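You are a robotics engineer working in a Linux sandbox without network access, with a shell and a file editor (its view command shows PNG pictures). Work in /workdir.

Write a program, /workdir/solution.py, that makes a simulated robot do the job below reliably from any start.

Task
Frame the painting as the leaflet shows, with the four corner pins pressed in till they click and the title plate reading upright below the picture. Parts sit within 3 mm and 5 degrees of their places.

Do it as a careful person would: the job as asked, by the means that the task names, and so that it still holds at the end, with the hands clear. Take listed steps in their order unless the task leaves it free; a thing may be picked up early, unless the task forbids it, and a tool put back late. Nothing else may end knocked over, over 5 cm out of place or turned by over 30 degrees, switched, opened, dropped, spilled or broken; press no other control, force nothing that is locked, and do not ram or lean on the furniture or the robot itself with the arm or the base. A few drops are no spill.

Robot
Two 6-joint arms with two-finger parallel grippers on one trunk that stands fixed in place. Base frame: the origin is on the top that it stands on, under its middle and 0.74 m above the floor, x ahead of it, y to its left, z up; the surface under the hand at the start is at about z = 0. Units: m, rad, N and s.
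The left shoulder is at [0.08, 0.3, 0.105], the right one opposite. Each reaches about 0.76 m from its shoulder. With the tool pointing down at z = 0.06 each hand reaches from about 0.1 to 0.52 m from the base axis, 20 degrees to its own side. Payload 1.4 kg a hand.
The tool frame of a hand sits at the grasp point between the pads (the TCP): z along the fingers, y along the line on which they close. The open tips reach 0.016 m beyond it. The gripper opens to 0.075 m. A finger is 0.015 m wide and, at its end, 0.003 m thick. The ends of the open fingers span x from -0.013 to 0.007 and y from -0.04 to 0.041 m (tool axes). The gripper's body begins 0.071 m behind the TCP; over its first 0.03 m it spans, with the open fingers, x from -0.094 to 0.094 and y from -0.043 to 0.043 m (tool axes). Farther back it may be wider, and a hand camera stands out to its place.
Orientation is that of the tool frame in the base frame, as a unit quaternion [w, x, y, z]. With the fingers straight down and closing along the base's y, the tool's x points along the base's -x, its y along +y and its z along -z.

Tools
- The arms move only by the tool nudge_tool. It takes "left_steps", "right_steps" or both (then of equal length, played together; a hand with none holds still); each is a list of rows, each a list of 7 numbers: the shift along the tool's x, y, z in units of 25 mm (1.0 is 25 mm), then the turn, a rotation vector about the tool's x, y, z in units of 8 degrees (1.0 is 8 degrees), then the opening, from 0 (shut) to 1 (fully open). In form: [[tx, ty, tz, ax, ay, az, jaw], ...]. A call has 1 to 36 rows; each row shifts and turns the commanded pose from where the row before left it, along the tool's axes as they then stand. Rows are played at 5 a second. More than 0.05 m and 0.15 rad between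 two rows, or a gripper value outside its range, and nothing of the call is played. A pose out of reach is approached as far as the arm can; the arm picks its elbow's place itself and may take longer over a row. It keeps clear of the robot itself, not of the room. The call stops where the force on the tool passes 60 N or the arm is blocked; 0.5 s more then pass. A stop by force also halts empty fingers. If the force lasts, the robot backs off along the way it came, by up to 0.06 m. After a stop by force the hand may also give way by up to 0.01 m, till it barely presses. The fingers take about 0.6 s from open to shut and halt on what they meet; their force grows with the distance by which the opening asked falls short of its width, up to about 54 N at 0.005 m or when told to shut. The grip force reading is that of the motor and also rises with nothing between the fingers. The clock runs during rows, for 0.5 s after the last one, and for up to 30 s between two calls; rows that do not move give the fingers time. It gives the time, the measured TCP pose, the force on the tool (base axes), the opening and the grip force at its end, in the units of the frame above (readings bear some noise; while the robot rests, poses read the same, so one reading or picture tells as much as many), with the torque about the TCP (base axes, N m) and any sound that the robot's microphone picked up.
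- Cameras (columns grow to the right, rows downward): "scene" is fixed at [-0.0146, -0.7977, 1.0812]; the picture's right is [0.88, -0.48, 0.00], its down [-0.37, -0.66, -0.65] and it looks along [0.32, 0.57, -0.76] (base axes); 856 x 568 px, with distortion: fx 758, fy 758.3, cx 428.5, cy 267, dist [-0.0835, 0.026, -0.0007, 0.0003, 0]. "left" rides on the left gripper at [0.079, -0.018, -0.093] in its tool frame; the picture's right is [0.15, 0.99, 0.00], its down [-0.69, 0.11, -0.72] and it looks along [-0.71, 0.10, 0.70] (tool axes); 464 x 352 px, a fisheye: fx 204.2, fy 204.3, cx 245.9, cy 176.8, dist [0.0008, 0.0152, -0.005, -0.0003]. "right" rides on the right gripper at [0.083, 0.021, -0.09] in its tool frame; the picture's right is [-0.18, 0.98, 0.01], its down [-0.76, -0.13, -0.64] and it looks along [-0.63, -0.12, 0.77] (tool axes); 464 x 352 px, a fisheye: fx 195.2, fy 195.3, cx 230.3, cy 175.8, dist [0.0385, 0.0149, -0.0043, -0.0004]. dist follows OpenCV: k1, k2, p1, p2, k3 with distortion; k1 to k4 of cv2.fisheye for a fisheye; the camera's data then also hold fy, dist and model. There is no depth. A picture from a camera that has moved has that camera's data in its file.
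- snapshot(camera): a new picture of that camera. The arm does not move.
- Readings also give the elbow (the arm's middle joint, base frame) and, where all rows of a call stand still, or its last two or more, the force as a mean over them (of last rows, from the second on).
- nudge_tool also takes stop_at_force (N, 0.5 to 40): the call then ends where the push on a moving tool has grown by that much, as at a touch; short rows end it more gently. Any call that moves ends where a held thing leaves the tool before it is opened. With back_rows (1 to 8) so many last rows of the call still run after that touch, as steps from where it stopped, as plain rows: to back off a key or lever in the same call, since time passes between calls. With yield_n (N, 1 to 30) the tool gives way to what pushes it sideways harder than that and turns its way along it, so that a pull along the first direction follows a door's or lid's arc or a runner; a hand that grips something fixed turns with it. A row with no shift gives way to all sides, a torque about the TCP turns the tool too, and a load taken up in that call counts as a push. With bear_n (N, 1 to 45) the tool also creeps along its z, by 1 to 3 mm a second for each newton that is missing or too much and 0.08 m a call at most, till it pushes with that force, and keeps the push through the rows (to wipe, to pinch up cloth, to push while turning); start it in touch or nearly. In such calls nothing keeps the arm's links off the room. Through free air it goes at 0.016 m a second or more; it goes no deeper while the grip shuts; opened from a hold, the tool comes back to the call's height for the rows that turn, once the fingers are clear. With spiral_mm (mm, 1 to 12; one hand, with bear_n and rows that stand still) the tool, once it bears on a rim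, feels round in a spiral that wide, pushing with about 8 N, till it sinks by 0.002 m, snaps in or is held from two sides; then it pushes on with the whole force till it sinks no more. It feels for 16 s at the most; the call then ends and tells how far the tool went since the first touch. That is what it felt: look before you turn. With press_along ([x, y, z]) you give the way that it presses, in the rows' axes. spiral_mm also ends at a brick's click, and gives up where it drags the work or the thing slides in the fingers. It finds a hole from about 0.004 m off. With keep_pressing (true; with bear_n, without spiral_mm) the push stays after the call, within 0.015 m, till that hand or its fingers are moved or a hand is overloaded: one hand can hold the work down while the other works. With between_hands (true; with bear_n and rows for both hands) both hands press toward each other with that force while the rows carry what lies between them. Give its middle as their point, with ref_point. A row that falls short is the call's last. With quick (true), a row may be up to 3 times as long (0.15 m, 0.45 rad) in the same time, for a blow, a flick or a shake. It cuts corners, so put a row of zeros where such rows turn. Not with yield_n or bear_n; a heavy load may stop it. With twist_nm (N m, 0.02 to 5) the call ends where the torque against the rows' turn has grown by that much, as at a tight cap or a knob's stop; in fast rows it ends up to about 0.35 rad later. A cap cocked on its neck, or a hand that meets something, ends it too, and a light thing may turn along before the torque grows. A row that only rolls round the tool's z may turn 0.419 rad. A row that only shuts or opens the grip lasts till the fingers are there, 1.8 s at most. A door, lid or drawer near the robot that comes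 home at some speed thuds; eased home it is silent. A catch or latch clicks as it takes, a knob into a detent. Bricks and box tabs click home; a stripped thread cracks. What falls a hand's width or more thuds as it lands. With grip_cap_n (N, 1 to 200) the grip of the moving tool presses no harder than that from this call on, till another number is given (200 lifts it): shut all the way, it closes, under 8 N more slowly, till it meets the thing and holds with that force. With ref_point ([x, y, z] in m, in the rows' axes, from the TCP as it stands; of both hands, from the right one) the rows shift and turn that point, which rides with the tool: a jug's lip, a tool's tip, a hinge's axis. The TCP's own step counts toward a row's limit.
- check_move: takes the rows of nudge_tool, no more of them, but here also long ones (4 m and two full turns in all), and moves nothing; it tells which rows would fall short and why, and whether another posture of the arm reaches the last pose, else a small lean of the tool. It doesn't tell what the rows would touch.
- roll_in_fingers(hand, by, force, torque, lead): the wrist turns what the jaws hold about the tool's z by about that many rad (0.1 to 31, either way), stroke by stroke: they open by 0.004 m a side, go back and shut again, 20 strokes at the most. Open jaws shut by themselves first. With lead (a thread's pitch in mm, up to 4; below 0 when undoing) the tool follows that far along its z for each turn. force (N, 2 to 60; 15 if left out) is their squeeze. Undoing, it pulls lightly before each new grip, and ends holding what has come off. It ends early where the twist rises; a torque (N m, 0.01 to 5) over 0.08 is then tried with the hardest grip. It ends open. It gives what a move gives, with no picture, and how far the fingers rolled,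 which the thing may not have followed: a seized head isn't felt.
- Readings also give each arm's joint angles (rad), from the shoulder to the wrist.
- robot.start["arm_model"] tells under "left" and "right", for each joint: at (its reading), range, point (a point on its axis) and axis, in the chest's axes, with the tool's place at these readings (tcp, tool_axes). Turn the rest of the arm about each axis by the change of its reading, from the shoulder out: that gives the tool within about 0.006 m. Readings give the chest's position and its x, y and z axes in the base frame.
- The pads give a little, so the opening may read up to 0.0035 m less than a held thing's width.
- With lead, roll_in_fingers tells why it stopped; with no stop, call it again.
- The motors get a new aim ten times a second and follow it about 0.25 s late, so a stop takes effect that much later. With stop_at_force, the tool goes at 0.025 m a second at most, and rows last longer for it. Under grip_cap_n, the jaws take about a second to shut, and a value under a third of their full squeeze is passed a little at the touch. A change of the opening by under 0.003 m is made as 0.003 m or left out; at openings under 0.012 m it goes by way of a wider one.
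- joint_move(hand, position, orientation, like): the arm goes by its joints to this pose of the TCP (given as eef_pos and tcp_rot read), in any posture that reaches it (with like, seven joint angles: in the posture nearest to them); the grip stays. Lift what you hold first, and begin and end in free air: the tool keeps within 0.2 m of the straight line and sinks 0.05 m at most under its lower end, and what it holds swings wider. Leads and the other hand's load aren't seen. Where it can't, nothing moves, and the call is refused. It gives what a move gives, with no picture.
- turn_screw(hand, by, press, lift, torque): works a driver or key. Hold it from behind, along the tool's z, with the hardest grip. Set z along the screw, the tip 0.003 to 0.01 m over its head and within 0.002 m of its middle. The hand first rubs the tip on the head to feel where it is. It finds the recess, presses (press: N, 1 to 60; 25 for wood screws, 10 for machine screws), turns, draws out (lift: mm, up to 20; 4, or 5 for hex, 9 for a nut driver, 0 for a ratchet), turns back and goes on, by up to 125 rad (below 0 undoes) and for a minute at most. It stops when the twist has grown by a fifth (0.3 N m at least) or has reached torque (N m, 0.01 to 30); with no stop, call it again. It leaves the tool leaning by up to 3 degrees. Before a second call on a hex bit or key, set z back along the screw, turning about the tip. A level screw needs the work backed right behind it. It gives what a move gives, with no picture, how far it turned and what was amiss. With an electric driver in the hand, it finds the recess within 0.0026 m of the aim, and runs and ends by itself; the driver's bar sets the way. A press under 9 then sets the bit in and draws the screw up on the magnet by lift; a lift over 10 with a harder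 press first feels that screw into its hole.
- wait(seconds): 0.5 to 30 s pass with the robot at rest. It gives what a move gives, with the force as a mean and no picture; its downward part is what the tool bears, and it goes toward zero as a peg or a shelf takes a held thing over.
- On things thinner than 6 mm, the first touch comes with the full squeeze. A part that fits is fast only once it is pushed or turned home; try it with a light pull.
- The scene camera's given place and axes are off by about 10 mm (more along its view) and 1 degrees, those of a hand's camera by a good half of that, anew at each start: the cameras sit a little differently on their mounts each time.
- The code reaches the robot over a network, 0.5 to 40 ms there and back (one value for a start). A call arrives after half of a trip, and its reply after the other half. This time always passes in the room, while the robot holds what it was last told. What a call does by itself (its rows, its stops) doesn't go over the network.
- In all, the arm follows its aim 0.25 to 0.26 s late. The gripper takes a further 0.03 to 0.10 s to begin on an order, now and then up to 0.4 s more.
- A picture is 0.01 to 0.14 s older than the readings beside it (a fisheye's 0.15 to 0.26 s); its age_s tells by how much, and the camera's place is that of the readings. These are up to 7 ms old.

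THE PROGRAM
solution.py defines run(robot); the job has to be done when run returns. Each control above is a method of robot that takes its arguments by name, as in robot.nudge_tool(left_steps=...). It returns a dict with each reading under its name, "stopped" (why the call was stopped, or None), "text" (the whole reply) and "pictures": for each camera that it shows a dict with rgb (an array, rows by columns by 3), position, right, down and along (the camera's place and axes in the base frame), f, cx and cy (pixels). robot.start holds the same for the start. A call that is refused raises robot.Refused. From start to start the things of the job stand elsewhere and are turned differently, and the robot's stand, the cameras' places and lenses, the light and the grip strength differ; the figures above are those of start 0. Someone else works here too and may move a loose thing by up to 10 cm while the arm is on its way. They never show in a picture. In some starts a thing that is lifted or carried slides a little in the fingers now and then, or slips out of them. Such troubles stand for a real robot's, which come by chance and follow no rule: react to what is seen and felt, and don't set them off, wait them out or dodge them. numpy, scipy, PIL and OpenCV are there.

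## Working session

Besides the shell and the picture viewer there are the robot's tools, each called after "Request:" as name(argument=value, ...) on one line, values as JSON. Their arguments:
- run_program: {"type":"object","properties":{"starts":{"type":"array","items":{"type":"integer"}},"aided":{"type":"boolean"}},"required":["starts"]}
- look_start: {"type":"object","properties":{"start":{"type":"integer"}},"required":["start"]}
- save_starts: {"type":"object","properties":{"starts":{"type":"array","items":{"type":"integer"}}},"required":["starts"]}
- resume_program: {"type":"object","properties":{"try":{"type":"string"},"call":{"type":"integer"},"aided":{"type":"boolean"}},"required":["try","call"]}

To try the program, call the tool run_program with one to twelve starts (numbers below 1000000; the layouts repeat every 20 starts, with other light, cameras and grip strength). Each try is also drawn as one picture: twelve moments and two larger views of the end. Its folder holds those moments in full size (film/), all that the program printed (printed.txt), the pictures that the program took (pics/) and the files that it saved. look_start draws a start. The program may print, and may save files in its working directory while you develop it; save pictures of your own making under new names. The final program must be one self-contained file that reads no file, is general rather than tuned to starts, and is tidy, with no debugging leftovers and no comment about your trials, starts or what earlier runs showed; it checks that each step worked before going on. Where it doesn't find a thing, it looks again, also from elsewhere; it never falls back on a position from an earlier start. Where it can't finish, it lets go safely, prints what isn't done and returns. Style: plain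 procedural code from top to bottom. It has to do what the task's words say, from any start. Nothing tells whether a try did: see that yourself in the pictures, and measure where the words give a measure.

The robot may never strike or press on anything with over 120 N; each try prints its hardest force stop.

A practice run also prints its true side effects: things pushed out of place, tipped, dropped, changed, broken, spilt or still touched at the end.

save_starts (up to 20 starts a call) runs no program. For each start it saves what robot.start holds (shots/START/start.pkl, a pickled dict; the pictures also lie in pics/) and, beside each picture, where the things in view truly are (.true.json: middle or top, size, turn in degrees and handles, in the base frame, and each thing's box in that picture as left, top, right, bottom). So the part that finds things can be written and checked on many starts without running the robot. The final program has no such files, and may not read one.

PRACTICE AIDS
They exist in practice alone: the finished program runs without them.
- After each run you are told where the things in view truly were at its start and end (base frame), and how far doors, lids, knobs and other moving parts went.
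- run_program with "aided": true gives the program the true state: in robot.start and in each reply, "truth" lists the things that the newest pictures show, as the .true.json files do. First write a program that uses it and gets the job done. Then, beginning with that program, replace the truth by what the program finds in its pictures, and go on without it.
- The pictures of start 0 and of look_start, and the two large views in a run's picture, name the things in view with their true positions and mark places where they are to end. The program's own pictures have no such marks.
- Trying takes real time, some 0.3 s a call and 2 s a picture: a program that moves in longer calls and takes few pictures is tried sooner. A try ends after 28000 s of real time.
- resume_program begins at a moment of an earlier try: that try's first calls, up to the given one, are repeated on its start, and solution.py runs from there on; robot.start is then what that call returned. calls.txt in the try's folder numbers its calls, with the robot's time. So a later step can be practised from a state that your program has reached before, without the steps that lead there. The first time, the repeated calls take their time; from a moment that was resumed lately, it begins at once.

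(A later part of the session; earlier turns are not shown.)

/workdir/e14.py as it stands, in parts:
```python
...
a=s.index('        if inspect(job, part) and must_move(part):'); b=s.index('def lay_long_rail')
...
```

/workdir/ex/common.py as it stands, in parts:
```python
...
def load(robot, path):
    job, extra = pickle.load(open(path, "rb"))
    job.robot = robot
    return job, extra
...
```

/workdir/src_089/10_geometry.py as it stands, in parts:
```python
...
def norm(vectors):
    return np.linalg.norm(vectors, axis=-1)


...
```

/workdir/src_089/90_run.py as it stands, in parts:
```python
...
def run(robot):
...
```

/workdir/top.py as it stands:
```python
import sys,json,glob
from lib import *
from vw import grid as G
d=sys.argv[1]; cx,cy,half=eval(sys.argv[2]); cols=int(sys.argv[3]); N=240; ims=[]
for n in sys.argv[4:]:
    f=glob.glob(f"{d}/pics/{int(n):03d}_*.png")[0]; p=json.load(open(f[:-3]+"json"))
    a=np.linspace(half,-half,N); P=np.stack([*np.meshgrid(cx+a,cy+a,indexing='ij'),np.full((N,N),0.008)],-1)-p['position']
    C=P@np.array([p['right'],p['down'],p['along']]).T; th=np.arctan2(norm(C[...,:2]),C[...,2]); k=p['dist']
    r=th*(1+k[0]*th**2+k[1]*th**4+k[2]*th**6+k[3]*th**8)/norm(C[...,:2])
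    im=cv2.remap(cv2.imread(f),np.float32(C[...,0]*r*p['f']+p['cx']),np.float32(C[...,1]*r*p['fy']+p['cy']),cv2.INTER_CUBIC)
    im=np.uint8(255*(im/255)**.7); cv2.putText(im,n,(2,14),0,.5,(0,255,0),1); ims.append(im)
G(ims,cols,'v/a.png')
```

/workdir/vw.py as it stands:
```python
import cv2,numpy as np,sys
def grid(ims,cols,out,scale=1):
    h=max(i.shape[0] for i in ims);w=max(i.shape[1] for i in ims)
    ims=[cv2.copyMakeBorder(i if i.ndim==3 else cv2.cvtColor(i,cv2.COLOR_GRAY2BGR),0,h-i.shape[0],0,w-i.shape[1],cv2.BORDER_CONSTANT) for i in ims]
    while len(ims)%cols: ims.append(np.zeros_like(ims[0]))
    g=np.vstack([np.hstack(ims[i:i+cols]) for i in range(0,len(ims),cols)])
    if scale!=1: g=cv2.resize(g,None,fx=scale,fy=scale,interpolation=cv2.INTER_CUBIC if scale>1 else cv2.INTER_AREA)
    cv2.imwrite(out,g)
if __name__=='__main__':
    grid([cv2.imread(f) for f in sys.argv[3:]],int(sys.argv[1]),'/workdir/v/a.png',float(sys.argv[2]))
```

Request:
run_program(starts=[801,802,803,804,805,806,807,808,809,810])

```text
start 801: the simulator could not run this start; take another

start 802: the simulator could not run this start; take another

start 803: the program ran to its end; ended at 1743 s after 857 calls; force stops 0; side effects: none; picture: runs/091_start803/film.png
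truly, at the start (base frame, m): drilled frame rail middle [0.359, 0.25, 0.008], turned 2.0 degrees; long frame rail middle [0.472, 0.341, 0.008], turned -3.0 degrees; short frame rail middle [0.378, -0.168, 0.008], turned -177.0 degrees; short frame rail middle [0.56, -0.376, 0.004], turned 84.0 degrees; title plate middle [0.441, 0.424, 0.007], turned -17.0 degrees; corner pin middle [0.41, -0.263, 0.007], turned 6.0 degrees; corner pin middle [0.427, -0.352, 0.007], turned -157.0 degrees; corner pin middle [0.294, -0.403, 0.003], turned 112.0 degrees; corner pin middle [0.285, -0.231, 0.007], turned 15.0 degrees; mounted painting middle [0.369, 0.036, 0.005], turned -87.0 degrees; framing board middle [0.369, 0.036, 0.011], turned -87.0 degrees; framing leaflet middle [0.63, 0.066, 0.12], turned -88.0 degrees
truly, at the end (base frame, m): drilled frame rail middle [0.271, 0.033, 0.016], turned -88.0 degrees; long frame rail middle [0.462, 0.041, 0.016], turned -88.0 degrees; short frame rail middle [0.371, -0.086, 0.016], turned -178.0 degrees; short frame rail middle [0.362, 0.16, 0.016], turned -178.0 degrees; title plate middle [0.271, 0.034, 0.025], turned -89.0 degrees; corner pin middle [0.276, -0.089, 0.019], turned -174.0 degrees; corner pin middle [0.466, -0.083, 0.019], turned -148.0 degrees; corner pin middle [0.458, 0.163, 0.019], turned 168.0 degrees; corner pin middle [0.267, 0.157, 0.019], turned -60.0 degrees; mounted painting middle [0.367, 0.037, 0.005], turned -88.0 degrees; framing board middle [0.369, 0.036, 0.011], turned -87.0 degrees

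start 804: the program ran to its end; ended at 1965 s after 895 calls; force stops 0; side effects: none; picture: runs/091_start804/film.png
truly, at the start (base frame, m): drilled frame rail middle [0.346, 0.382, 0.009], turned -179.0 degrees; long frame rail middle [0.274, 0.312, 0.009], turned 2.0 degrees; short frame rail middle [0.316, -0.114, 0.009], turned -179.0 degrees; short frame rail middle [0.506, -0.178, 0.009], turned 19.0 degrees; title plate middle [0.42, 0.47, 0.009], turned 26.0 degrees; corner pin middle [0.367, -0.222, 0.009], turned -17.0 degrees; corner pin middle [0.378, -0.321, 0.005], turned 38.0 degrees; corner pin middle [0.231, -0.335, 0.005], turned -165.0 degrees; corner pin middle [0.506, -0.297, 0.009], turned 13.0 degrees; mounted painting middle [0.355, 0.106, 0.007], turned -87.0 degrees; framing board middle [0.355, 0.106, 0.013], turned -87.0 degrees; framing leaflet middle [0.618, 0.121, 0.122], turned -87.0 degrees
truly, at the end (base frame, m): drilled frame rail middle [0.254, 0.099, 0.018], turned 92.0 degrees; long frame rail middle [0.448, 0.106, 0.018], turned 92.0 degrees; short frame rail middle [0.356, -0.022, 0.018], turned -178.0 degrees; short frame rail middle [0.346, 0.228, 0.018], turned -178.0 degrees; title plate middle [0.254, 0.099, 0.027], turned -87.0 degrees; corner pin middle [0.25, 0.225, 0.021], turned -85.0 degrees; corner pin middle [0.443, 0.232, 0.021], turned 73.0 degrees; corner pin middle [0.453, -0.019, 0.021], turned -83.0 degrees; corner pin middle [0.259, -0.026, 0.021], turned 120.0 degrees; mounted painting middle [0.351, 0.103, 0.007], turned -88.0 degrees; framing board middle [0.355, 0.106, 0.013], turned -87.0 degrees; framing leaflet middle [0.618, 0.121, 0.122], turned -87.0 degrees
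Beginning the step again: the right arm was held up: out of reach.

start 805: the program ran to its end; ended at 1889 s after 864 calls; force stops 0; side effects: none; picture: runs/091_start805/film.png
truly, at the start (base frame, m): drilled frame rail middle [0.3, 0.179, 0.003], turned 5.0 degrees; long frame rail middle [0.343, 0.25, 0.003], turned 12.0 degrees; short frame rail middle [0.472, -0.287, 0.003], turned 175.0 degrees; short frame rail middle [0.503, -0.354, 0.003], turned -173.0 degrees; title plate middle [0.289, 0.341, 0.003], turned -109.0 degrees; corner pin middle [0.416, -0.448, 0.003], turned 28.0 degrees; corner pin middle [0.24, -0.372, -0.001], turned -153.0 degrees; corner pin middle [0.544, -0.42, 0.003], turned -90.0 degrees; corner pin middle [0.349, -0.38, 0.003], turned -39.0 degrees; framing board middle [0.379, -0.043, 0.007], turned -84.0 degrees; mounted painting middle [0.379, -0.043, 0.001], turned -84.0 degrees; framing leaflet middle [0.641, -0.017, 0.113], turned -84.0 degrees
truly, at the end (base frame, m): drilled frame rail middle [0.282, -0.054, 0.012], turned -84.0 degrees; long frame rail middle [0.478, -0.033, 0.012], turned -84.0 degrees; short frame rail middle [0.394, -0.17, 0.012], turned -174.0 degrees; short frame rail middle [0.367, 0.084, 0.012], turned -174.0 degrees; title plate middle [0.282, -0.053, 0.021], turned -84.0 degrees; corner pin middle [0.269, 0.073, 0.015], turned -155.0 degrees; corner pin middle [0.491, -0.16, 0.015], turned -133.0 degrees; corner pin middle [0.295, -0.181, 0.015], turned 126.0 degrees; corner pin middle [0.465, 0.094, 0.015], turned -133.0 degrees; framing board middle [0.379, -0.043, 0.007], turned -84.0 degrees; mounted painting middle [0.38, -0.043, 0.001], turned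 -84.0 degrees

start 806: the simulator could not run this start; take another

start 807: the program ran to its end; ended at 1758 s after 825 calls; force stops 0; side effects: none; picture: runs/091_start807/film.png
truly, at the start (base frame, m): drilled frame rail middle [0.28, 0.37, 0.01], turned -2.0 degrees; long frame rail middle [0.29, 0.299, 0.01], turned 9.0 degrees; short frame rail middle [0.247, -0.155, 0.01], turned -170.0 degrees; short frame rail middle [0.321, -0.224, 0.01], turned -174.0 degrees; title plate middle [0.319, 0.476, 0.01], turned 31.0 degrees; corner pin middle [0.467, -0.171, 0.009], turned 108.0 degrees; corner pin middle [0.532, -0.261, 0.006], turned 154.0 degrees; corner pin middle [0.507, -0.341, 0.006], turned 159.0 degrees; corner pin middle [0.467, -0.368, 0.006], turned 72.0 degrees; framing leaflet middle [0.565, 0.081, 0.122], turned -86.0 degrees; mounted painting middle [0.303, 0.062, 0.008], turned -86.0 degrees; framing board middle [0.303, 0.062, 0.014], turned -86.0 degrees
truly, at the end (base frame, m): drilled frame rail middle [0.202, 0.054, 0.019], turned -85.0 degrees; long frame rail middle [0.404, 0.07, 0.019], turned -85.0 degrees; short frame rail middle [0.292, 0.193, 0.019], turned 4.0 degrees; short frame rail middle [0.313, -0.069, 0.019], turned -176.0 degrees; title plate middle [0.202, 0.054, 0.028], turned -86.0 degrees; corner pin middle [0.414, -0.061, 0.022], turned -97.0 degrees; corner pin middle [0.211, -0.077, 0.022], turned -105.0 degrees; corner pin middle [0.394, 0.201, 0.022], turned 83.0 degrees; mounted painting middle [0.303, 0.062, 0.008], turned -86.0 degrees; framing board middle [0.303, 0.062, 0.014], turned -86.0 degrees; framing leaflet middle [0.57, 0.079, 0.122], turned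 -87.0 degrees

start 808: the simulator could not run this start; take another

start 809: the program ran to its end; ended at 1936 s after 913 calls; force stops 0; side effects: none; picture: runs/091_start809/film.png
truly, at the start (base frame, m): drilled frame rail middle [0.383, 0.301, 0.01], turned 170.0 degrees; long frame rail middle [0.389, 0.21, 0.01], turned 177.0 degrees; short frame rail middle [0.369, -0.232, 0.01], turned 177.0 degrees; short frame rail middle [0.46, -0.347, 0.01], turned -179.0 degrees; title plate middle [0.435, 0.359, 0.012], turned -18.0 degrees; corner pin middle [0.378, -0.42, 0.009], turned -75.0 degrees; corner pin middle [0.233, -0.378, 0.009], turned -103.0 degrees; corner pin middle [0.559, -0.427, 0.005], turned -179.0 degrees; corner pin middle [0.256, -0.189, 0.009], turned -94.0 degrees; framing board middle [0.379, -0.016, 0.014], turned -93.0 degrees; mounted painting middle [0.379, -0.016, 0.007], turned -93.0 degrees; framing leaflet middle [0.642, -0.028, 0.125], turned -93.0 degrees
truly, at the end (base frame, m): drilled frame rail middle [0.279, -0.01, 0.019], turned 87.0 degrees; long frame rail middle [0.481, -0.02, 0.019], turned 87.0 degrees; short frame rail middle [0.374, -0.145, 0.019], turned 177.0 degrees; short frame rail middle [0.386, 0.115, 0.019], turned -3.0 degrees; title plate middle [0.279, -0.009, 0.028], turned -93.0 degrees; corner pin middle [0.475, -0.15, 0.022], turned -150.0 degrees; corner pin middle [0.274, -0.141, 0.022], turned 168.0 degrees; corner pin middle [0.487, 0.111, 0.022], turned -36.0 degrees; framing board middle [0.38, -0.016, 0.014], turned -92.0 degrees; mounted painting middle [0.381, -0.015, 0.007], turned -93.0 degrees
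Beginning the step again: the right arm would meet the robot's body.

start 810: the simulator could not run this start; take another
```

```bash
cd /workdir; df -h . /tmp | cat; free -m; du -sh runs; for s in 801 802 806 808 810; do echo $s; ls -la runs/091_start$s 2>&1 | head -8; ls runs/091_start$s/pics 2>/dev/null | wc -l; tail -2 runs/091_start$s/calls.txt 2>/dev/null; done; ls -ld --time-style=full-iso runs/091*; python3 - <<'EOF'
import subprocess,glob,cv2,numpy as np
rows=[]
for s,c in ((807,"(0.303,0.062,0.19)"),(809,"(0.381,-0.015,0.19)")):
    d=f"runs/091_start{s}"
    ns=sorted(int(f.split('/')[-1].split('_')[0]) for f in glob.glob(d+"/pics/*.png"))[-5:]
    subprocess.run(["python3","top.py",d,c,"5",*map(str,ns)])
    rows.append(cv2.imread("v/a.png"))
cv2.imwrite("v/b.png",np.vstack(rows))
EOF
```

```text
Filesystem      Size  Used Avail Use% Mounted on
/dev/vda        252G   31G   51G  38% /
/dev/vda        252G   31G   51G  38% /
               total        used        free      shared  buff/cache   available
Mem:            3983         416        2737          13        1113        3567
Swap:              0           0           0
29G	runs
801
total 244
drwxr-xr-x   4 agent agent   4096 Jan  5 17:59 .
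drwxr-xr-x 272 agent agent  12288 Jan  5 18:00 ..
drwxr-xr-x   2 agent agent  65536 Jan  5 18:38 .link
drwxr-xr-x   2 agent agent  20480 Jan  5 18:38 pics
-rw-r--r--   1 agent agent    347 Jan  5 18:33 printed.txt
-rw-r--r--   1 agent agent 138476 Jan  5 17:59 solution.py
512
802
total 232
drwxr-xr-x   4 agent agent   4096 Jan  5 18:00 .
drwxr-xr-x 272 agent agent  12288 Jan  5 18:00 ..
drwxr-xr-x   2 agent agent  53248 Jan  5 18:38 .link
drwxr-xr-x   2 agent agent  20480 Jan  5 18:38 pics
-rw-r--r--   1 agent agent     73 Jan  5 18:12 printed.txt
-rw-r--r--   1 agent agent 138476 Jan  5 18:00 solution.py
388
806
total 236
drwxr-xr-x   4 agent agent   4096 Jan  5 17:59 .
drwxr-xr-x 272 agent agent  12288 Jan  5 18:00 ..
drwxr-xr-x   2 agent agent  61440 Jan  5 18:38 .link
drwxr-xr-x   2 agent agent  20480 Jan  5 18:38 pics
-rw-r--r--   1 agent agent      0 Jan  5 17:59 printed.txt
-rw-r--r--   1 agent agent 138476 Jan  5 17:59 solution.py
570
808
total 244
drwxr-xr-x   4 agent agent   4096 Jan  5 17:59 .
drwxr-xr-x 272 agent agent  12288 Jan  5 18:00 ..
drwxr-xr-x   2 agent agent  65536 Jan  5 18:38 .link
drwxr-xr-x   2 agent agent  20480 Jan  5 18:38 pics
-rw-r--r--   1 agent agent    276 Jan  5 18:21 printed.txt
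-rw-r--r--   1 agent agent 138476 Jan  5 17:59 solution.py
492
810
total 212
drwxr-xr-x   4 agent agent   4096 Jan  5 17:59 .
drwxr-xr-x 272 agent agent  12288 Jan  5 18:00 ..
drwxr-xr-x   2 agent agent  40960 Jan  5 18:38 .link
drwxr-xr-x   2 agent agent  12288 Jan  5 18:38 pics
-rw-r--r--   1 agent agent     71 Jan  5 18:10 printed.txt
-rw-r--r--   1 agent agent 138476 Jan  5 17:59 solution.py
332
drwxr-xr-x 4 agent agent 4096 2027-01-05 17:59:04.930518232 +0000 runs/091_start801
drwxr-xr-x 4 agent agent 4096 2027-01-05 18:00:17.458521292 +0000 runs/091_start802
drwxr-xr-x 4 agent agent 4096 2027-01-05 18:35:39.738610806 +0000 runs/091_start803
drwxr-xr-x 4 agent agent 4096 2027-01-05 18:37:07.694614516 +0000 runs/091_start804
drwxr-xr-x 4 agent agent 4096 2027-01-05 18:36:28.946612881 +0000 runs/091_start805
drwxr-xr-x 4 agent agent 4096 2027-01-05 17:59:42.194519804 +0000 runs/091_start806
drwxr-xr-x 4 agent agent 4096 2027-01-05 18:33:21.294604966 +0000 runs/091_start807
drwxr-xr-x 4 agent agent 4096 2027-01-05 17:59:44.042519882 +0000 runs/091_start808
drwxr-xr-x 4 agent agent 4096 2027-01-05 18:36:06.038611915 +0000 runs/091_start809
drwxr-xr-x 4 agent agent 4096 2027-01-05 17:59:42.306519809 +0000 runs/091_start810
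```

View /workdir/v/b.png

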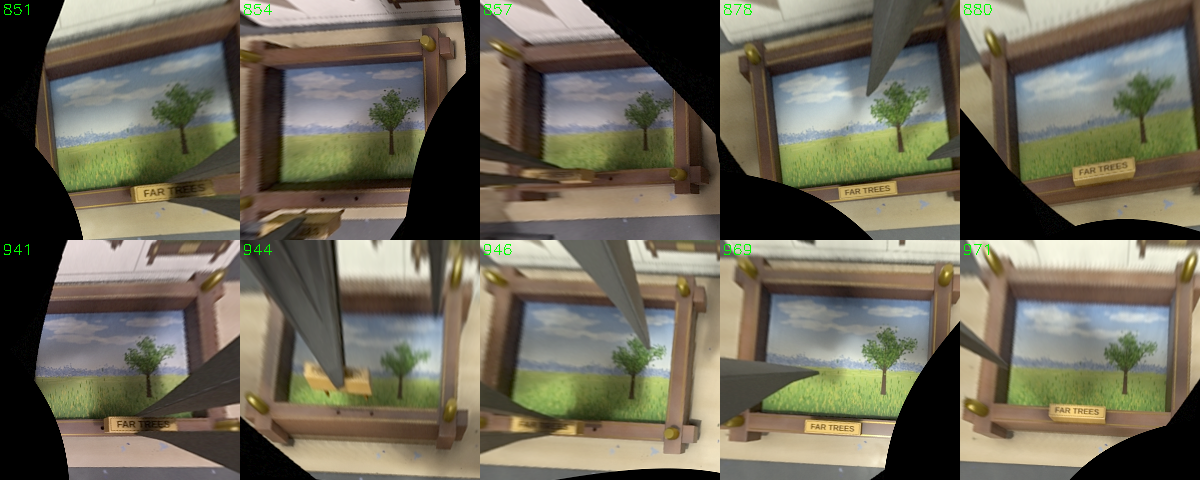

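```bash
cd /workdir && for s in 801 802 806 808 810; do echo "== $s"; cat runs/091_start$s/printed.txt; done; python3 - <<'EOF'
import subprocess,glob,cv2,numpy as np
rows=[]
for s,c,sl in ((807,"(0.27,0.12,0.19)",slice(-11,-5)),(801,"(0.37,-0.15,0.33)",slice(-6,None)),(802,"(0.39,-0.1,0.33)",slice(-6,None)),(806,"(0.39,-0.1,0.33)",slice(-6,None)),(808,"(0.39,-0.1,0.33)",slice(-6,None)),(810,"(0.39,-0.1,0.33)",slice(-6,None))):
    d=f"runs/091_start{s}"
    ns=sorted(int(f.split('/')[-1].split('_')[0]) for f in glob.glob(d+"/pics/*.png"))[sl]
    subprocess.run(["python3","top.py",d,c,"6",*map(str,ns)])
    rows.append(cv2.imread("v/a.png"))
cv2.imwrite("v/b.png",cv2.resize(np.vstack(rows),None,fx=.8,fy=.8,interpolation=cv2.INTER_AREA))
EOF
```

```text
== 801
Beginning the step again: the short rail does not drop into the notches.
Beginning the step again: the short rail slipped out of the fingers.
Beginning the step again: the short rail slipped out of the fingers.
Beginning the step again: the short rail could not be picked up.
Beginning the step again: the long rail does not lie along the canvas.
== 802
Beginning the step again: the short rail does not drop into the notches.
== 806
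== 808
Beginning the step again: the long rail slipped out of the fingers.
Beginning the step again: the long rail does not lie along the canvas.
Beginning the step again: the short rail does not lie as it should.
Beginning the step again: the short rail slipped out of the fingers.
== 810
Beginning the step again: the long rail does not lie along the canvas.
```

View /workdir/v/b.png

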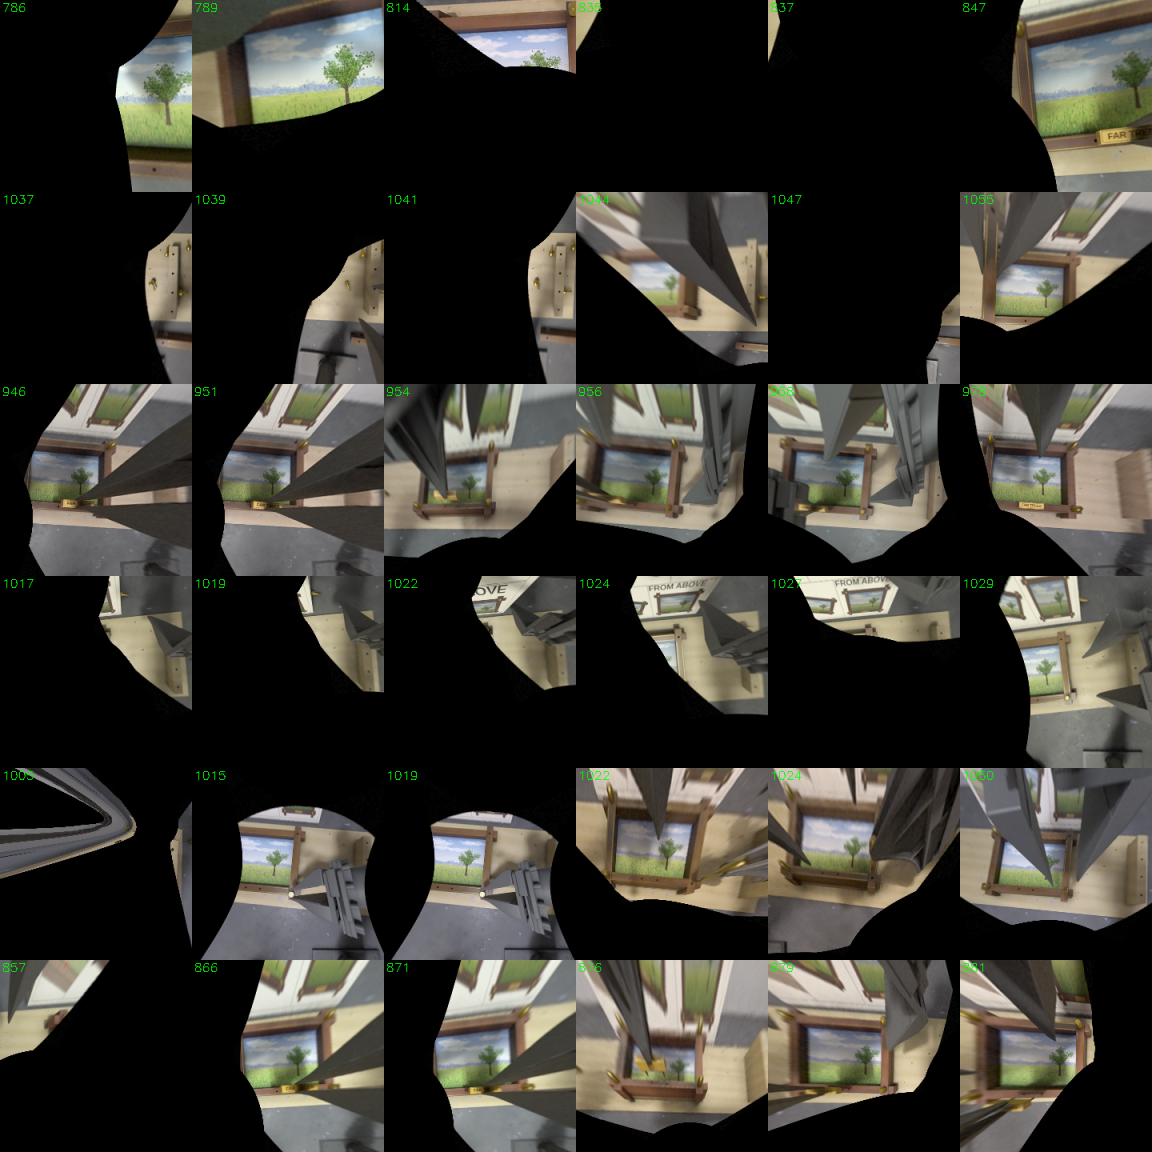

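```bash
cd /workdir && python3 - <<'EOF'
import glob,json,subprocess,cv2,numpy as np
d="runs/091_start807"; P=np.array([0.191,0.185,0.03]); out=[]
for f in sorted(glob.glob(d+"/pics/*.json"),key=lambda f:int(f.split("/")[-1].split("_")[0]))[3:]:
    p=json.load(open(f)); v=P-p['position']; v/=np.linalg.norm(v)
    if v@p['along']>0.7: out.append(int(f.split("/")[-1].split("_")[0]))
print(out[-6:])
subprocess.run(["python3","top.py",d,"(0.22,0.16,0.1)","5",*map(str,out[-5:])]); a=cv2.imread("v/a.png")
d="runs/091_start806"
ns=sorted(int(f.split('/')[-1].split('_')[0]) for f in glob.glob(d+"/pics/*right.png"))
print(ns[:40])
subprocess.run(["python3","top.py",d,"(0.62,-0.36,0.2)","5",*map(str,ns[1:16])]); b=cv2.imread("v/a.png")
cv2.imwrite("v/b.png",np.vstack([a,b]))
EOF
```

```text
[625, 644, 649, 654, 854, 857]
[0, 4, 6, 9, 11, 14, 27, 30, 33, 36, 40, 47, 58, 61, 90, 92, 94, 97, 99, 101, 104, 106, 108, 111, 113, 116, 118, 120, 123, 139, 141, 144, 146, 148, 150, 152, 155, 157, 159, 162]
```

View /workdir/v/b.png

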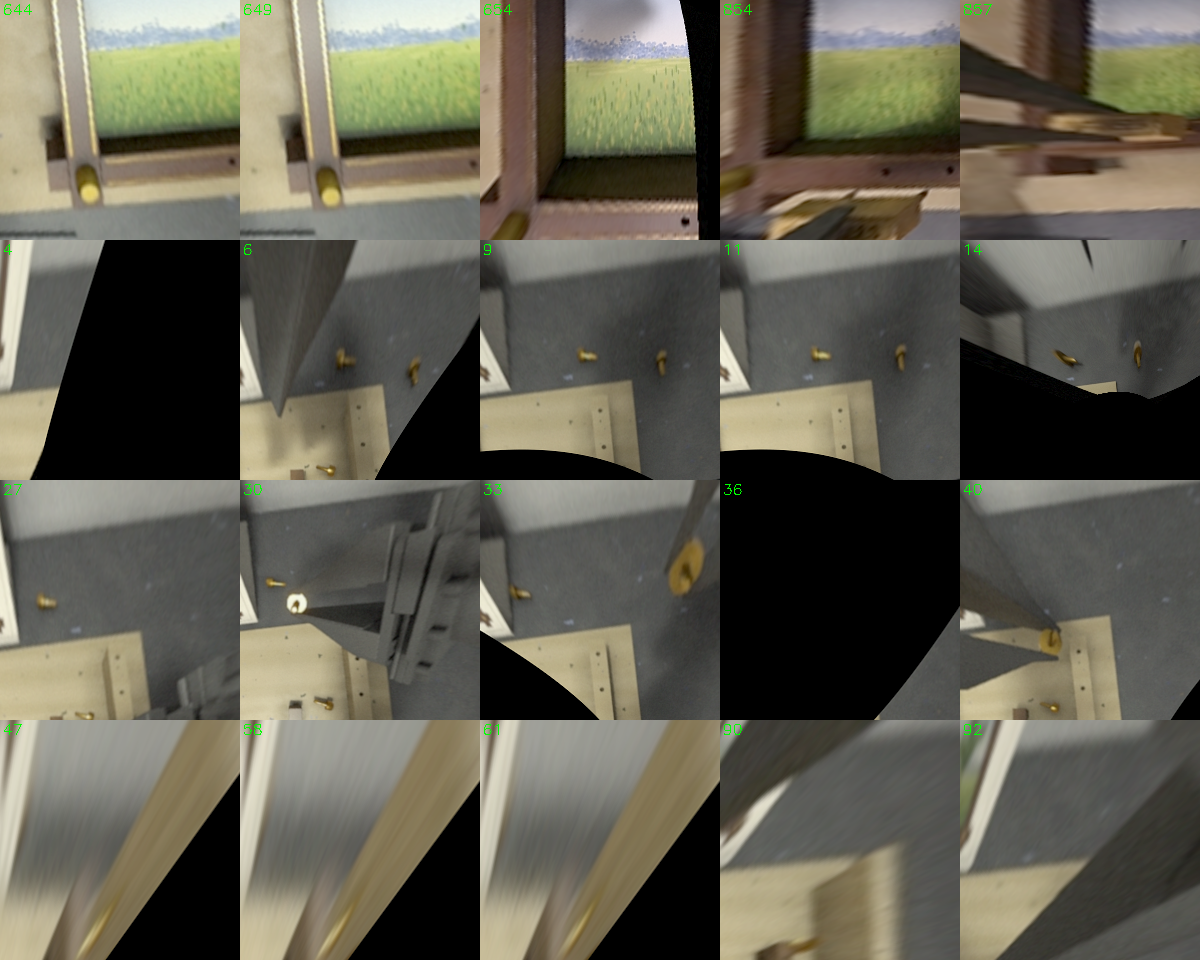

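Request:
run_program(starts=[801,802,806,808,810])

```text
start 801: the program ran to its end; ended at 1948 s after 896 calls; force stops 0; side effects: none; picture: runs/092_start801/film.png
truly, at the start (base frame, m): drilled frame rail middle [0.265, 0.232, 0.004], turned 1.0 degrees; long frame rail middle [0.363, 0.164, 0.004], turned 173.0 degrees; short frame rail middle [0.38, -0.28, 0.004], turned -177.0 degrees; short frame rail middle [0.247, -0.47, 0.004], turned -99.0 degrees; title plate middle [0.269, 0.334, 0.002], turned 152.0 degrees; corner pin middle [0.484, -0.398, 0.004], turned 35.0 degrees; corner pin middle [0.352, -0.362, 0.004], turned 163.0 degrees; corner pin middle [0.516, -0.464, 0.004], turned 51.0 degrees; corner pin middle [0.349, -0.488, 0.004], turned -123.0 degrees; framing board middle [0.371, -0.074, 0.008], turned -87.0 degrees; mounted painting middle [0.371, -0.074, 0.002], turned -87.0 degrees; framing leaflet middle [0.634, -0.062, 0.116], turned -87.0 degrees
truly, at the end (base frame, m): drilled frame rail middle [0.275, -0.078, 0.013], turned -87.0 degrees; long frame rail middle [0.466, -0.069, 0.013], turned 93.0 degrees; short frame rail middle [0.377, -0.197, 0.013], turned -177.0 degrees; short frame rail middle [0.365, 0.05, 0.013], turned 3.0 degrees; title plate middle [0.275, -0.078, 0.022], turned -88.0 degrees; corner pin middle [0.269, 0.046, 0.016], turned 141.0 degrees; corner pin middle [0.46, 0.055, 0.015], turned 165.0 degrees; corner pin middle [0.281, -0.202, 0.015], turned 180.0 degrees; corner pin middle [0.472, -0.193, 0.016], turned -158.0 degrees; framing board middle [0.371, -0.075, 0.008], turned -87.0 degrees; mounted painting middle [0.371, -0.074, 0.002], turned -87.0 degrees
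Beginning the step again: the long rail slipped out of the fingers.
Beginning the step again: the short rail does not drop into the notches.

start 802: the program ran to its end; ended at 2046 s after 904 calls; force stops 0; side effects: none; picture: runs/092_start802/film.png
truly, at the start (base frame, m): drilled frame rail middle [0.421, 0.276, 0.012], turned 174.0 degrees; long frame rail middle [0.412, 0.228, 0.012], turned 170.0 degrees; short frame rail middle [0.232, -0.174, 0.012], turned -9.0 degrees; short frame rail middle [0.365, -0.277, 0.012], turned 175.0 degrees; title plate middle [0.316, 0.34, 0.011], turned -10.0 degrees; corner pin middle [0.22, -0.387, 0.011], turned 140.0 degrees; corner pin middle [0.42, -0.403, 0.011], turned -23.0 degrees; corner pin middle [0.445, -0.323, 0.011], turned 137.0 degrees; corner pin middle [0.235, -0.348, 0.011], turned 42.0 degrees; framing board middle [0.392, -0.001, 0.015], turned -96.0 degrees; mounted painting middle [0.392, -0.001, 0.009], turned -96.0 degrees; framing leaflet middle [0.66, -0.031, 0.122], turned -96.0 degrees
truly, at the end (base frame, m): drilled frame rail middle [0.302, 0.012, 0.02], turned 84.0 degrees; long frame rail middle [0.491, -0.01, 0.02], turned 84.0 degrees; short frame rail middle [0.382, -0.121, 0.02], turned -7.0 degrees; short frame rail middle [0.41, 0.123, 0.02], turned 173.0 degrees; title plate middle [0.302, 0.012, 0.029], turned -97.0 degrees; corner pin middle [0.504, 0.113, 0.023], turned -129.0 degrees; corner pin middle [0.288, -0.11, 0.023], turned -10.0 degrees; corner pin middle [0.476, -0.132, 0.023], turned -113.0 degrees; corner pin middle [0.315, 0.134, 0.023], turned -123.0 degrees; framing board middle [0.393, -0.002, 0.015], turned -96.0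 degrees
Beginning the step again: the corner pin slipped out of the fingers.

start 806: the program ran to its end; ended at 4631 s after 1706 calls; force stops 0; side effects: none; picture: runs/092_start806/film.png
truly, at the start (base frame, m): drilled frame rail middle [0.353, 0.298, 0.004], turned 5.0 degrees; long frame rail middle [0.376, 0.23, 0.004], turned -168.0 degrees; short frame rail middle [0.309, -0.257, 0.004], turned 1.0 degrees; short frame rail middle [0.276, -0.416, 0.004], turned -113.0 degrees; title plate middle [0.297, 0.347, 0.004], turned 167.0 degrees; corner pin middle [0.587, -0.465, 0.0], turned -82.0 degrees; corner pin middle [0.631, -0.366, 0.0], turned 171.0 degrees; corner pin middle [0.439, -0.304, 0.004], turned 67.0 degrees; corner pin middle [0.38, -0.319, 0.004], turned 74.0 degrees; mounted painting middle [0.394, -0.005, 0.002], turned -84.0 degrees; framing board middle [0.394, -0.005, 0.008], turned -84.0 degrees; framing leaflet middle [0.657, 0.023, 0.119], turned -84.0 degrees
truly, at the end (base frame, m): drilled frame rail middle [0.297, -0.015, 0.013], turned -84.0 degrees; long frame rail middle [0.493, 0.007, 0.013], turned 96.0 degrees; short frame rail middle [0.38, 0.122, 0.013], turned 6.0 degrees; short frame rail middle [0.408, -0.131, 0.013], turned 6.0 degrees; title plate middle [0.296, -0.015, 0.022], turned -83.0 degrees; corner pin middle [0.282, 0.111, 0.016], turned -148.0 degrees; corner pin middle [0.506, -0.121, 0.016], turned 131.0 degrees; corner pin middle [0.478, 0.133, 0.016], turned 62.0 degrees; corner pin middle [0.31, -0.142, 0.016], turned 77.0 degrees; framing board middle [0.394, -0.005, 0.008], turned -84.0 degrees
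Beginning the step again: the corner pin was not found.
Beginning the step again: the corner pin could not be picked up.
Beginning the step again: the corner pin was not found.
Beginning the step again: the corner pin was not found.

start 808: the program ran to its end; ended at 2970 s after 1170 calls; force stops 0; side effects: none; picture: runs/092_start808/film.png
truly, at the start (base frame, m): drilled frame rail middle [0.438, 0.261, 0.007], turned 166.0 degrees; long frame rail middle [0.42, 0.204, 0.007], turned 174.0 degrees; short frame rail middle [0.379, -0.212, 0.007], turned 174.0 degrees; short frame rail middle [0.404, -0.303, 0.007], turned -177.0 degrees; title plate middle [0.505, 0.346, 0.006], turned 128.0 degrees; corner pin middle [0.28, -0.405, 0.006], turned -50.0 degrees; corner pin middle [0.456, -0.178, 0.006], turned 10.0 degrees; corner pin middle [0.207, -0.231, 0.003], turned 48.0 degrees; corner pin middle [0.428, -0.474, 0.003], turned -75.0 degrees; framing board middle [0.399, -0.009, 0.011], turned -96.0 degrees; mounted painting middle [0.399, -0.009, 0.005], turned -96.0 degrees; framing leaflet middle [0.661, -0.035, 0.119], turned -96.0 degrees
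truly, at the end (base frame, m): drilled frame rail middle [0.304, -0.004, 0.015], turned 86.0 degrees; long frame rail middle [0.495, -0.018, 0.015], turned 86.0 degrees; short frame rail middle [0.39, -0.134, 0.015], turned 176.0 degrees; short frame rail middle [0.409, 0.112, 0.015], turned 176.0 degrees; title plate middle [0.304, -0.004, 0.024], turned -95.0 degrees; corner pin middle [0.294, -0.126, 0.018], turned -143.0 degrees; corner pin middle [0.504, 0.105, 0.019], turned 120.0 degrees; corner pin middle [0.485, -0.141, 0.018], turned -49.0 degrees; corner pin middle [0.313, 0.12, 0.018], turned -160.0 degrees; framing board middle [0.401, -0.009, 0.011], turned -96.0 degrees; mounted painting middle [0.399, -0.011, 0.005], turned -94.0 degrees
Beginning the step again: the short rail slipped out of the fingers.
Beginning the step again: the title plate lies where no hand can get at it.
Beginning the step again: the title plate lies where no hand can get at it.
Beginning the step again: the title plate lies where no hand can get at it.
Beginning the step again: the title plate lies where no hand can get at it.
Beginning the step again: the title plate lies where no hand can get at it.
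Beginning the step again: the title plate lies where no hand can get at it.
Beginning the step again: the title plate lies where no hand can get at it.
Beginning the step again: the title plate lies where no hand can get at it.
Beginning the step again: the title plate lies where no hand can get at it.
Beginning the step again: the title plate lies where no hand can get at it.
Beginning the step again: the title plate lies where no hand can get at it.
Beginning the step again: the title plate lies where no hand can get at it.
Beginning the step again: the title plate lies where no hand can get at it.

start 810: the program ran to its end; ended at 3733 s after 1531 calls; force stops 0; side effects: none; picture: runs/092_start810/film.png
truly, at the start (base frame, m): drilled frame rail middle [0.379, 0.231, 0.012], turned -4.0 degrees; long frame rail middle [0.384, 0.15, 0.012], turned 179.0 degrees; short frame rail middle [0.379, -0.274, 0.012], turned 179.0 degrees; short frame rail middle [0.46, -0.504, 0.011], turned -153.0 degrees; title plate middle [0.458, 0.263, 0.011], turned 4.0 degrees; corner pin middle [0.461, -0.379, 0.011], turned -68.0 degrees; corner pin middle [0.211, -0.116, 0.008], turned -1.0 degrees; corner pin middle [0.164, -0.15, 0.008], turned 169.0 degrees; corner pin middle [0.282, -0.497, 0.008], turned -50.0 degrees; framing board middle [0.381, -0.066, 0.016], turned -91.0 degrees; mounted painting middle [0.381, -0.066, 0.01], turned -91.0 degrees; framing leaflet middle [0.646, -0.07, 0.13], turned -91.0 degrees
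truly, at the end (base frame, m): drilled frame rail middle [0.286, -0.066, 0.02], turned -90.0 degrees; long frame rail middle [0.479, -0.066, 0.02], turned -90.0 degrees; short frame rail middle [0.383, 0.059, 0.02], turned 180.0 degrees; short frame rail middle [0.382, -0.191, 0.02], turned 180.0 degrees; title plate middle [0.286, -0.066, 0.029], turned -90.0 degrees; corner pin middle [0.286, 0.059, 0.023], turned -137.0 degrees; corner pin middle [0.479, 0.059, 0.023], turned -32.0 degrees; corner pin middle [0.479, -0.191, 0.023], turned 42.0 degrees; corner pin middle [0.285, -0.191, 0.023], turned -87.0 degrees; framing board middle [0.382, -0.066, 0.016], turned -91.0 degrees; mounted painting middle [0.382, -0.066, 0.01], turned -90.0 degrees
Beginning the step again: the long rail slipped out of the fingers.
Beginning the step again: the short rail does not drop into the notches.
Beginning the step again: the short rail slipped out of the fingers.
Beginning the step again: the short rail slipped out of the fingers.
Beginning the step again: the short rail does not lie as it should.
Beginning the step again: the corner pin slipped out of the fingers.
```

```bash
cd /workdir && python3 - <<'EOF'
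import glob,json,subprocess,cv2,numpy as np
d="runs/092_start808"
calls=[l.split() for l in open(d+"/calls.txt")]
snaps=[(int(c[0]),float(c[1])) for c in calls if c[3]=="snapshot"]
fs=sorted(glob.glob(d+"/pics/*.png"),key=lambda f:int(f.split("/")[-1].split("_")[0]))[3:]
sel=[]
for f,(n,t) in list(zip(fs,snaps))[-44:]:
    p=json.load(open(f[:-3]+"json")); print(f.split('/')[-1][:-8],n,int(t),np.round(p['position'],2),end=' | ')
    if p['position'][1]>.2: sel.append(f.split('/')[-1].split('_')[0])
sel=sel[:2]+sel[-8:]
subprocess.run(["python3","top.py",d,"(0.49,0.35,0.1)","5",*sel])
EOF
```

```text
1100_r 1034 2549 [ 0.55 -0.09  0.2 ] | 1102_r 1036 2556 [ 0.54 -0.18  0.19] | 1104_r 1038 2586 [ 0.37 -0.11  0.16] | 1106_r 1040 2593 [ 0.39 -0.24  0.25] | 1109_r 1042 2601 [ 0.22 -0.15  0.11] | 1111_r 1044 2606 [ 0.31 -0.13  0.19] | 1113_r 1046 2612 [ 0.42 -0.12  0.25] | 1115_r 1048 2618 [ 0.26 -0.08  0.16] | 1117_r 1050 2624 [ 0.31 -0.02  0.18] | 1119_r 1052 2629 [ 0.22 -0.04  0.13] | 1121_r 1054 2635 [ 0.18 -0.21  0.22] | 1123_r 1056 2641 [ 0.36 -0.24  0.23] | 1125_r 1058 2645 [ 0.41 -0.35  0.25] | 1127_r 1060 2652 [ 0.15 -0.26  0.22] | 1129_r 1062 2656 [ 0.34 -0.29  0.33] | 1132_ 1065 2664 [0.24 0.22 0.29] | 1134_ 1067 2668 [0.41 0.12 0.28] | 1136_ 1069 2672 [0.47 0.32 0.3 ] | 1138_ 1071 2676 [0.29 0.33 0.35] | 1140_ 1073 2680 [0.47 0.3  0.24] | 1142_ 1075 2687 [0.35 0.25 0.17] | 1144_ 1077 2692 [0.31 0.29 0.15] | 1146_ 1079 2720 [0.23 0.26 0.06] | 1148_ 1081 2727 [0.36 0.37 0.27] | 1150_ 1083 2733 [0.38 0.25 0.16] | 1152_ 1085 2737 [0.34 0.28 0.14] | 1155_ 1087 2767 [0.23 0.26 0.06] | 1157_ 1089 2773 [0.34 0.28 0.29] | 1159_ 1091 2778 [0.36 0.28 0.17] | 1161_ 1093 2783 [0.31 0.29 0.14] | 1163_ 1095 2812 [0.25 0.26 0.11] | 1173_ 1105 2829 [0.32 0.26 0.17] | 1180_ 1112 2841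 [0.29 0.26 0.15] | 1182_ 1114 2846 [0.26 0.19 0.1 ] | 1184_ 1116 2871 [0.26 0.15 0.09] | 1193_ 1125 2887 [0.31 0.33 0.16] | 1200_ 1132 2899 [0.29 0.38 0.12] | 1202_ 1134 2903 [0.25 0.3  0.06] | 1211_ 1142 2917 [ 0.24 -0.    0.17] | 1215_ 1146 2922 [ 0.24 -0.01  0.16] | 1217_r 1148 2927 [ 0.14 -0.1   0.13] | 1219_r 1150 2932 [ 0.25 -0.2   0.13] | 1234_r 1165 2960 [0.2  0.02 0.13] | 1236_r 1167 2963 [ 0.28 -0.07  0.16] | 
```

View /workdir/v/a.png

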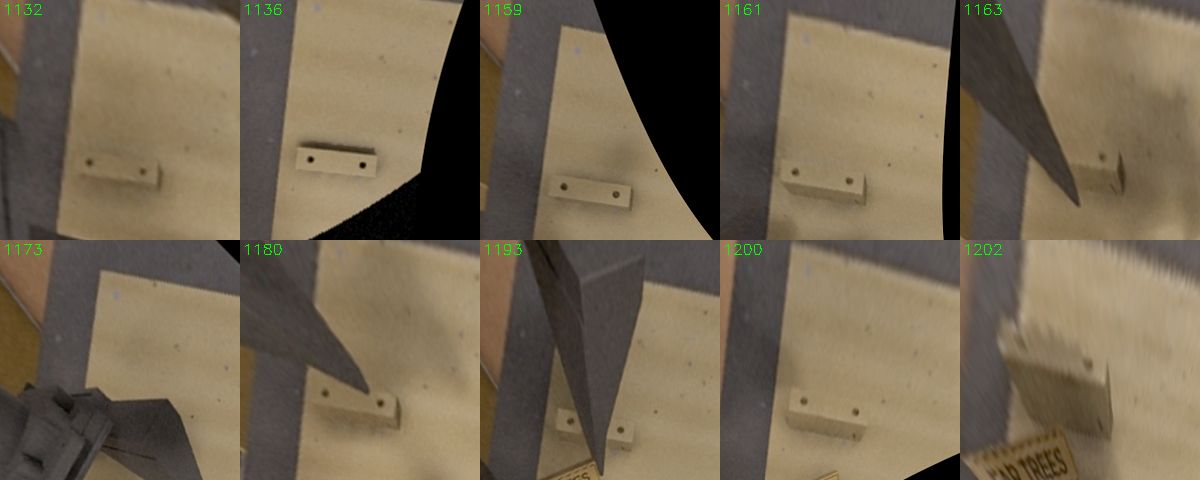

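```bash
cd /workdir && python3 - <<'EOF'
import glob,json,subprocess,cv2,numpy as np
d="runs/092_start808"
calls=[l.split() for l in open(d+"/calls.txt")]
snaps=[(int(c[0]),float(c[1])) for c in calls if c[3]=="snapshot"]
fs=sorted(glob.glob(d+"/pics/*.png"),key=lambda f:int(f.split("/")[-1].split("_")[0]))[3:]
for f,(n,t) in list(zip(fs,snaps))[-84:-42]:
    p=json.load(open(f[:-3]+"json")); print(f.split('/')[-1][:-8],int(t),*np.int32(np.array(p['position'])*100),end=' | ')
EOF
sed -n 1356,1400p solution.py; sed -n 1431,1506p solution.py; python3 vw.py 3 0.8 runs/092_start808/pics/1100_right.png runs/092_start808/pics/1102_right.png runs/092_start808/pics/1138_left.png
```

```text
1012_ 2237 23 25 6 | 1014_ 2243 30 46 17 | 1016_ 2252 37 34 23 | 1018_ 2258 31 26 13 | 1020_ 2262 28 26 11 | 1022_ 2269 42 18 21 | 1025_r 2279 30 -19 28 | 1027_r 2285 36 -22 21 | 1029_r 2292 31 -34 20 | 1031_r 2294 28 -23 24 | 1033_r 2297 38 -28 24 | 1036_ 2305 25 12 35 | 1038_ 2309 44 17 22 | 1040_ 2316 51 42 23 | 1042_ 2320 27 38 24 | 1045_ 2329 44 29 23 | 1048_ 2344 52 16 12 | 1051_ 2352 46 8 16 | 1053_ 2382 49 1 18 | 1055_ 2387 48 6 22 | 1058_ 2402 37 6 16 | 1060_ 2411 29 6 15 | 1062_ 2417 27 1 14 | 1064_ 2421 28 2 16 | 1066_ 2426 31 1 14 | 1068_ 2432 28 1 13 | 1070_ 2437 29 0 12 | 1072_ 2442 28 1 15 | 1074_ 2448 28 0 13 | 1076_ 2453 28 4 15 | 1078_ 2458 30 4 16 | 1080_ 2464 28 1 14 | 1083_ 2469 29 1 15 | 1085_ 2475 24 9 13 | 1087_ 2481 31 6 17 | 1089_ 2489 35 6 16 | 1091_ 2492 38 11 14 | 1093_ 2522 22 6 14 | 1095_ 2530 55 20 13 | 1098_r 2543 18 -11 9 | 1100_r 2549 54 -9 19 | 1102_r 2556 53 -17 18 | def sightings(job, colours, places, part, count):
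    """The level frames at which a colour map most looks like the part."""
    likeness = np.tanh(np.maximum(rail_likeness(job, colours, places) if part.is_rail else brass(colours) / 0.3, 0))
    half = part.points.max(0)[:2] * job.scale
    angles = np.arange(0, 180, dict(pin=180, plate=10).get(part.kind, 3)) * DEG
    responses = []
    for angle in angles:
        over = np.abs(put(turn(z=-angle), grid([half[0] + 0.02] * 2, MAP_CELL))[..., :2]) - half
        inner, ring, ends = over.max(-1) < 0, (over.max(-1) > 0.003) & (over.max(-1) < 0.013), 1 + 3 * (over[..., 0] > -0.015)
        responses.append(cv2.filter2D(likeness, -1, inner * ends / (inner * ends).sum() - ring * ends / (ring * ends).sum()))
    best, angle = np.max(responses, axis=0), angles[np.argmax(responses, axis=0)]
    found = []
    while len(found) < count and best.max() > 0.1:
        peak = np.unravel_index(best.argmax(), best.shape)
        level = flat(*places[peak], angle[peak])
        best[within(put(inv(level), places), half * 1.2 + 0.004)] = 0
        if not is_taken(job, part, job.board @ level) and (job.board @ level)[0, 3] > REAR:
            found.append(job.board @ level)
    return found


def grounded(job, part, pose):
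    """The pose moved up or down till the part touches the table, the board, the painting or the frame. A pin rests on its head."""
    rails = [block(rail.pose, *box * job.scale) for rail in job.parts if rail.is_rail and rail.done for box in rail.boxes]
    inside = [(put(into @ pose, part.points * job.scale), half) for into, half in floors(job) + fixtures(job)[:2] + rails
              if part.kind != "pin" or within(put(into @ pose, part.middle), half[:2])]
    return raised(pose, max((half[2] - points[within(points, half[:2] - 0.002), 2]).max(initial=-1) for points, half in inside))


def lying(job, part, level, roll):
    """The part's pose when it lies along a level frame, rolled by an angle; a pin is tipped toward its head by it."""
    tipped = (turn(y=np.pi / 2 + roll) if part.kind == "pin" else turn(x=roll)) @ frame(-part.middle * job.scale)
    pitches = np.array(dict(pin=[], plate=[5, 15, 25]).get(part.kind, [0.5, 1, 1.5, 2.5, 3.5, 5]))
    poses = [grounded(job, part, level @ turn(y=pitch * DEG) @ tipped) for pitch in np.r_[0, pitches, -pitches]]
    return min(poses, key=lambda pose: put(pose, part.middle * job.scale)[2])


def may_slant(job, part, pose):
    """Whether a rail at this pose would lie on the long rails or lean on the mount, where it can come to rest at any slant."""
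    points = put(inv(job.painting) @ pose, np.vstack([part.middle, part.points]) * job.scale)
    on_the_frame = part.kind == "short" and any(rail.done for rail in job.parts) and within(points[0], CORNER + OVERHANG)
    on_the_mount = within(points, MOUNT * job.scale + 0.002)
    return on_the_frame or part.is_rail and on_the_mount.any() and not on_the_mount[0]


def recognise(job, part, view, guess, leeway, rounds):
    """Find a lying part near a guess, by its outline and by what else tells it from other things. Returns its pose and score."""
    pose, score = locate(job, part, [view], guess, level_frame(part, guess), leeway, rounds)
    if part.kind == "plate":
        return with_title(job, pose, score, view)
    return pose, score - (doubt_of_rail(job, part, pose, view) if part.is_rail else doubt_of_pin(job, pose, view))


def identify(job, views, part, level):
    """Try the ways in which the part could lie at a level frame. Returns the best pose and its score."""
    if part.kind == "pin":
        ways, leeway = [(yaw, 0, 1.0) for yaw in range(0, 360, 45)] + [(0, 90, 0.85)], (4, 4, 1, 0.1, 1.5, 20)
    elif part.kind == "plate":
        ways, leeway = [(0, roll, 1.0 - 0.1 * (roll % 90 > 0)) for roll in (0, 54, -54, 90, -90, 180)], (4, 4, 1, 2, 3, 6)
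    elif may_slant(job, part, level):
        ways, leeway = [(0, roll, max(0.85, 1.0 - abs(roll) / 700)) for roll in (0, 30, -30, 90, -90, 180)], (6, 4, 4, 10, 2, 2)
    else:
        ways, leeway = [(0, roll, 1.0 if roll == 0 else 0.85) for roll in (0, 90, -90, 180)], (6, 4, 2, 1, 1, 2)
    best = None, 0.0
    for yaw, roll, trust in ways:
        guess = lying(job, part, level @ turn(z=yaw * DEG), roll * DEG)
        fits = [recognise(job, part, view, guess, leeway, 6) for view in best_views(job, views, part, guess)]
        score = trust * np.mean([score for _, score in fits] or [0])
        if score > best[1]:
            best = fits[0][0], score
    return best


def same_place(job, part, pose, known):
    """Whether a part at this pose would mostly be where a known part is."""
    if known.done and part.kind == known.kind == "pin":
        return norm((put(pose, part.middle) - known.pose[:3, 3])[:2]) < 0.022
    mine, theirs = moved(pose, part_balls(job, part)), moved(known.pose, part_balls(job, known))
    shared = (cdist(mine[:, :2], theirs[:, :2]) < theirs[:, 3] + 0.004 * (part.is_rail or not known.is_rail)).any(1)
    return shared @ mine[:, 3] > 0.4 * mine[:, 3].sum()


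def is_taken(job, part, pose):
    """Whether another part is known to be at this place; small parts can lie on the frame."""
    others = [known for known in job.parts if known is not part and known.pose is not None]
    return any(same_place(job, part, pose, known) for known in others if part.is_rail or not (known.is_rail and known.done))


def find_parts(job, views, parts, make_sure=False):
    """Give those of the parts whose place is not known the best fitting places in the views, and make sure of each if asked to."""
    places = grid((0.64, 0.49), MAP_CELL) + (0.16, -0.07, 0)
    colours = colour_map(job, views, places) if views else None
    for kinds, count in ((("long", "short"), 6), (("plate",), 3), (("pin",), 10)):
        options = []
        for kind in kinds:
            for part in [part for part in parts if part.kind == kind and part.pose is None and views][:1]:
                options += [identify(job, views, part, level) + (kind,) for level in sightings(job, colours, places, part, count)]
        for pose, score, kind in sorted(options, key=lambda option: -option[1]):
            for part in [part for part in parts if part.kind == kind and part.pose is None][:1]:
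                if score > ENOUGH[kind] and not is_taken(job, part, pose):
                    part.pose = pose
                    if make_sure:
                        inspect(job, part)


def survey(job):
    find_parts(job, look_round(job, job.arms[::-1], NEAR), job.parts)


def track_down(job, part):
    """Look for a lost part round its last place, and for a pin also farther on, where its head pointed."""
    level = level_frame(part, part.last)
    level[2, 3] = job.board[2, 3]
    for ahead in (0.04, 0.18) if part.kind == "pin" else (0.0,):
        if part.pose is None:
            patch = put(level, grid((0.13, 0.13), 0.043).reshape(-1, 3) + (ahead, 0, 0))
            view = close_look(job, np.vstack([patch.mean(0), patch]), 0.22, height=0.08)
            find_parts(job, [view] if view else [], [part], True)
    part.last = None
```

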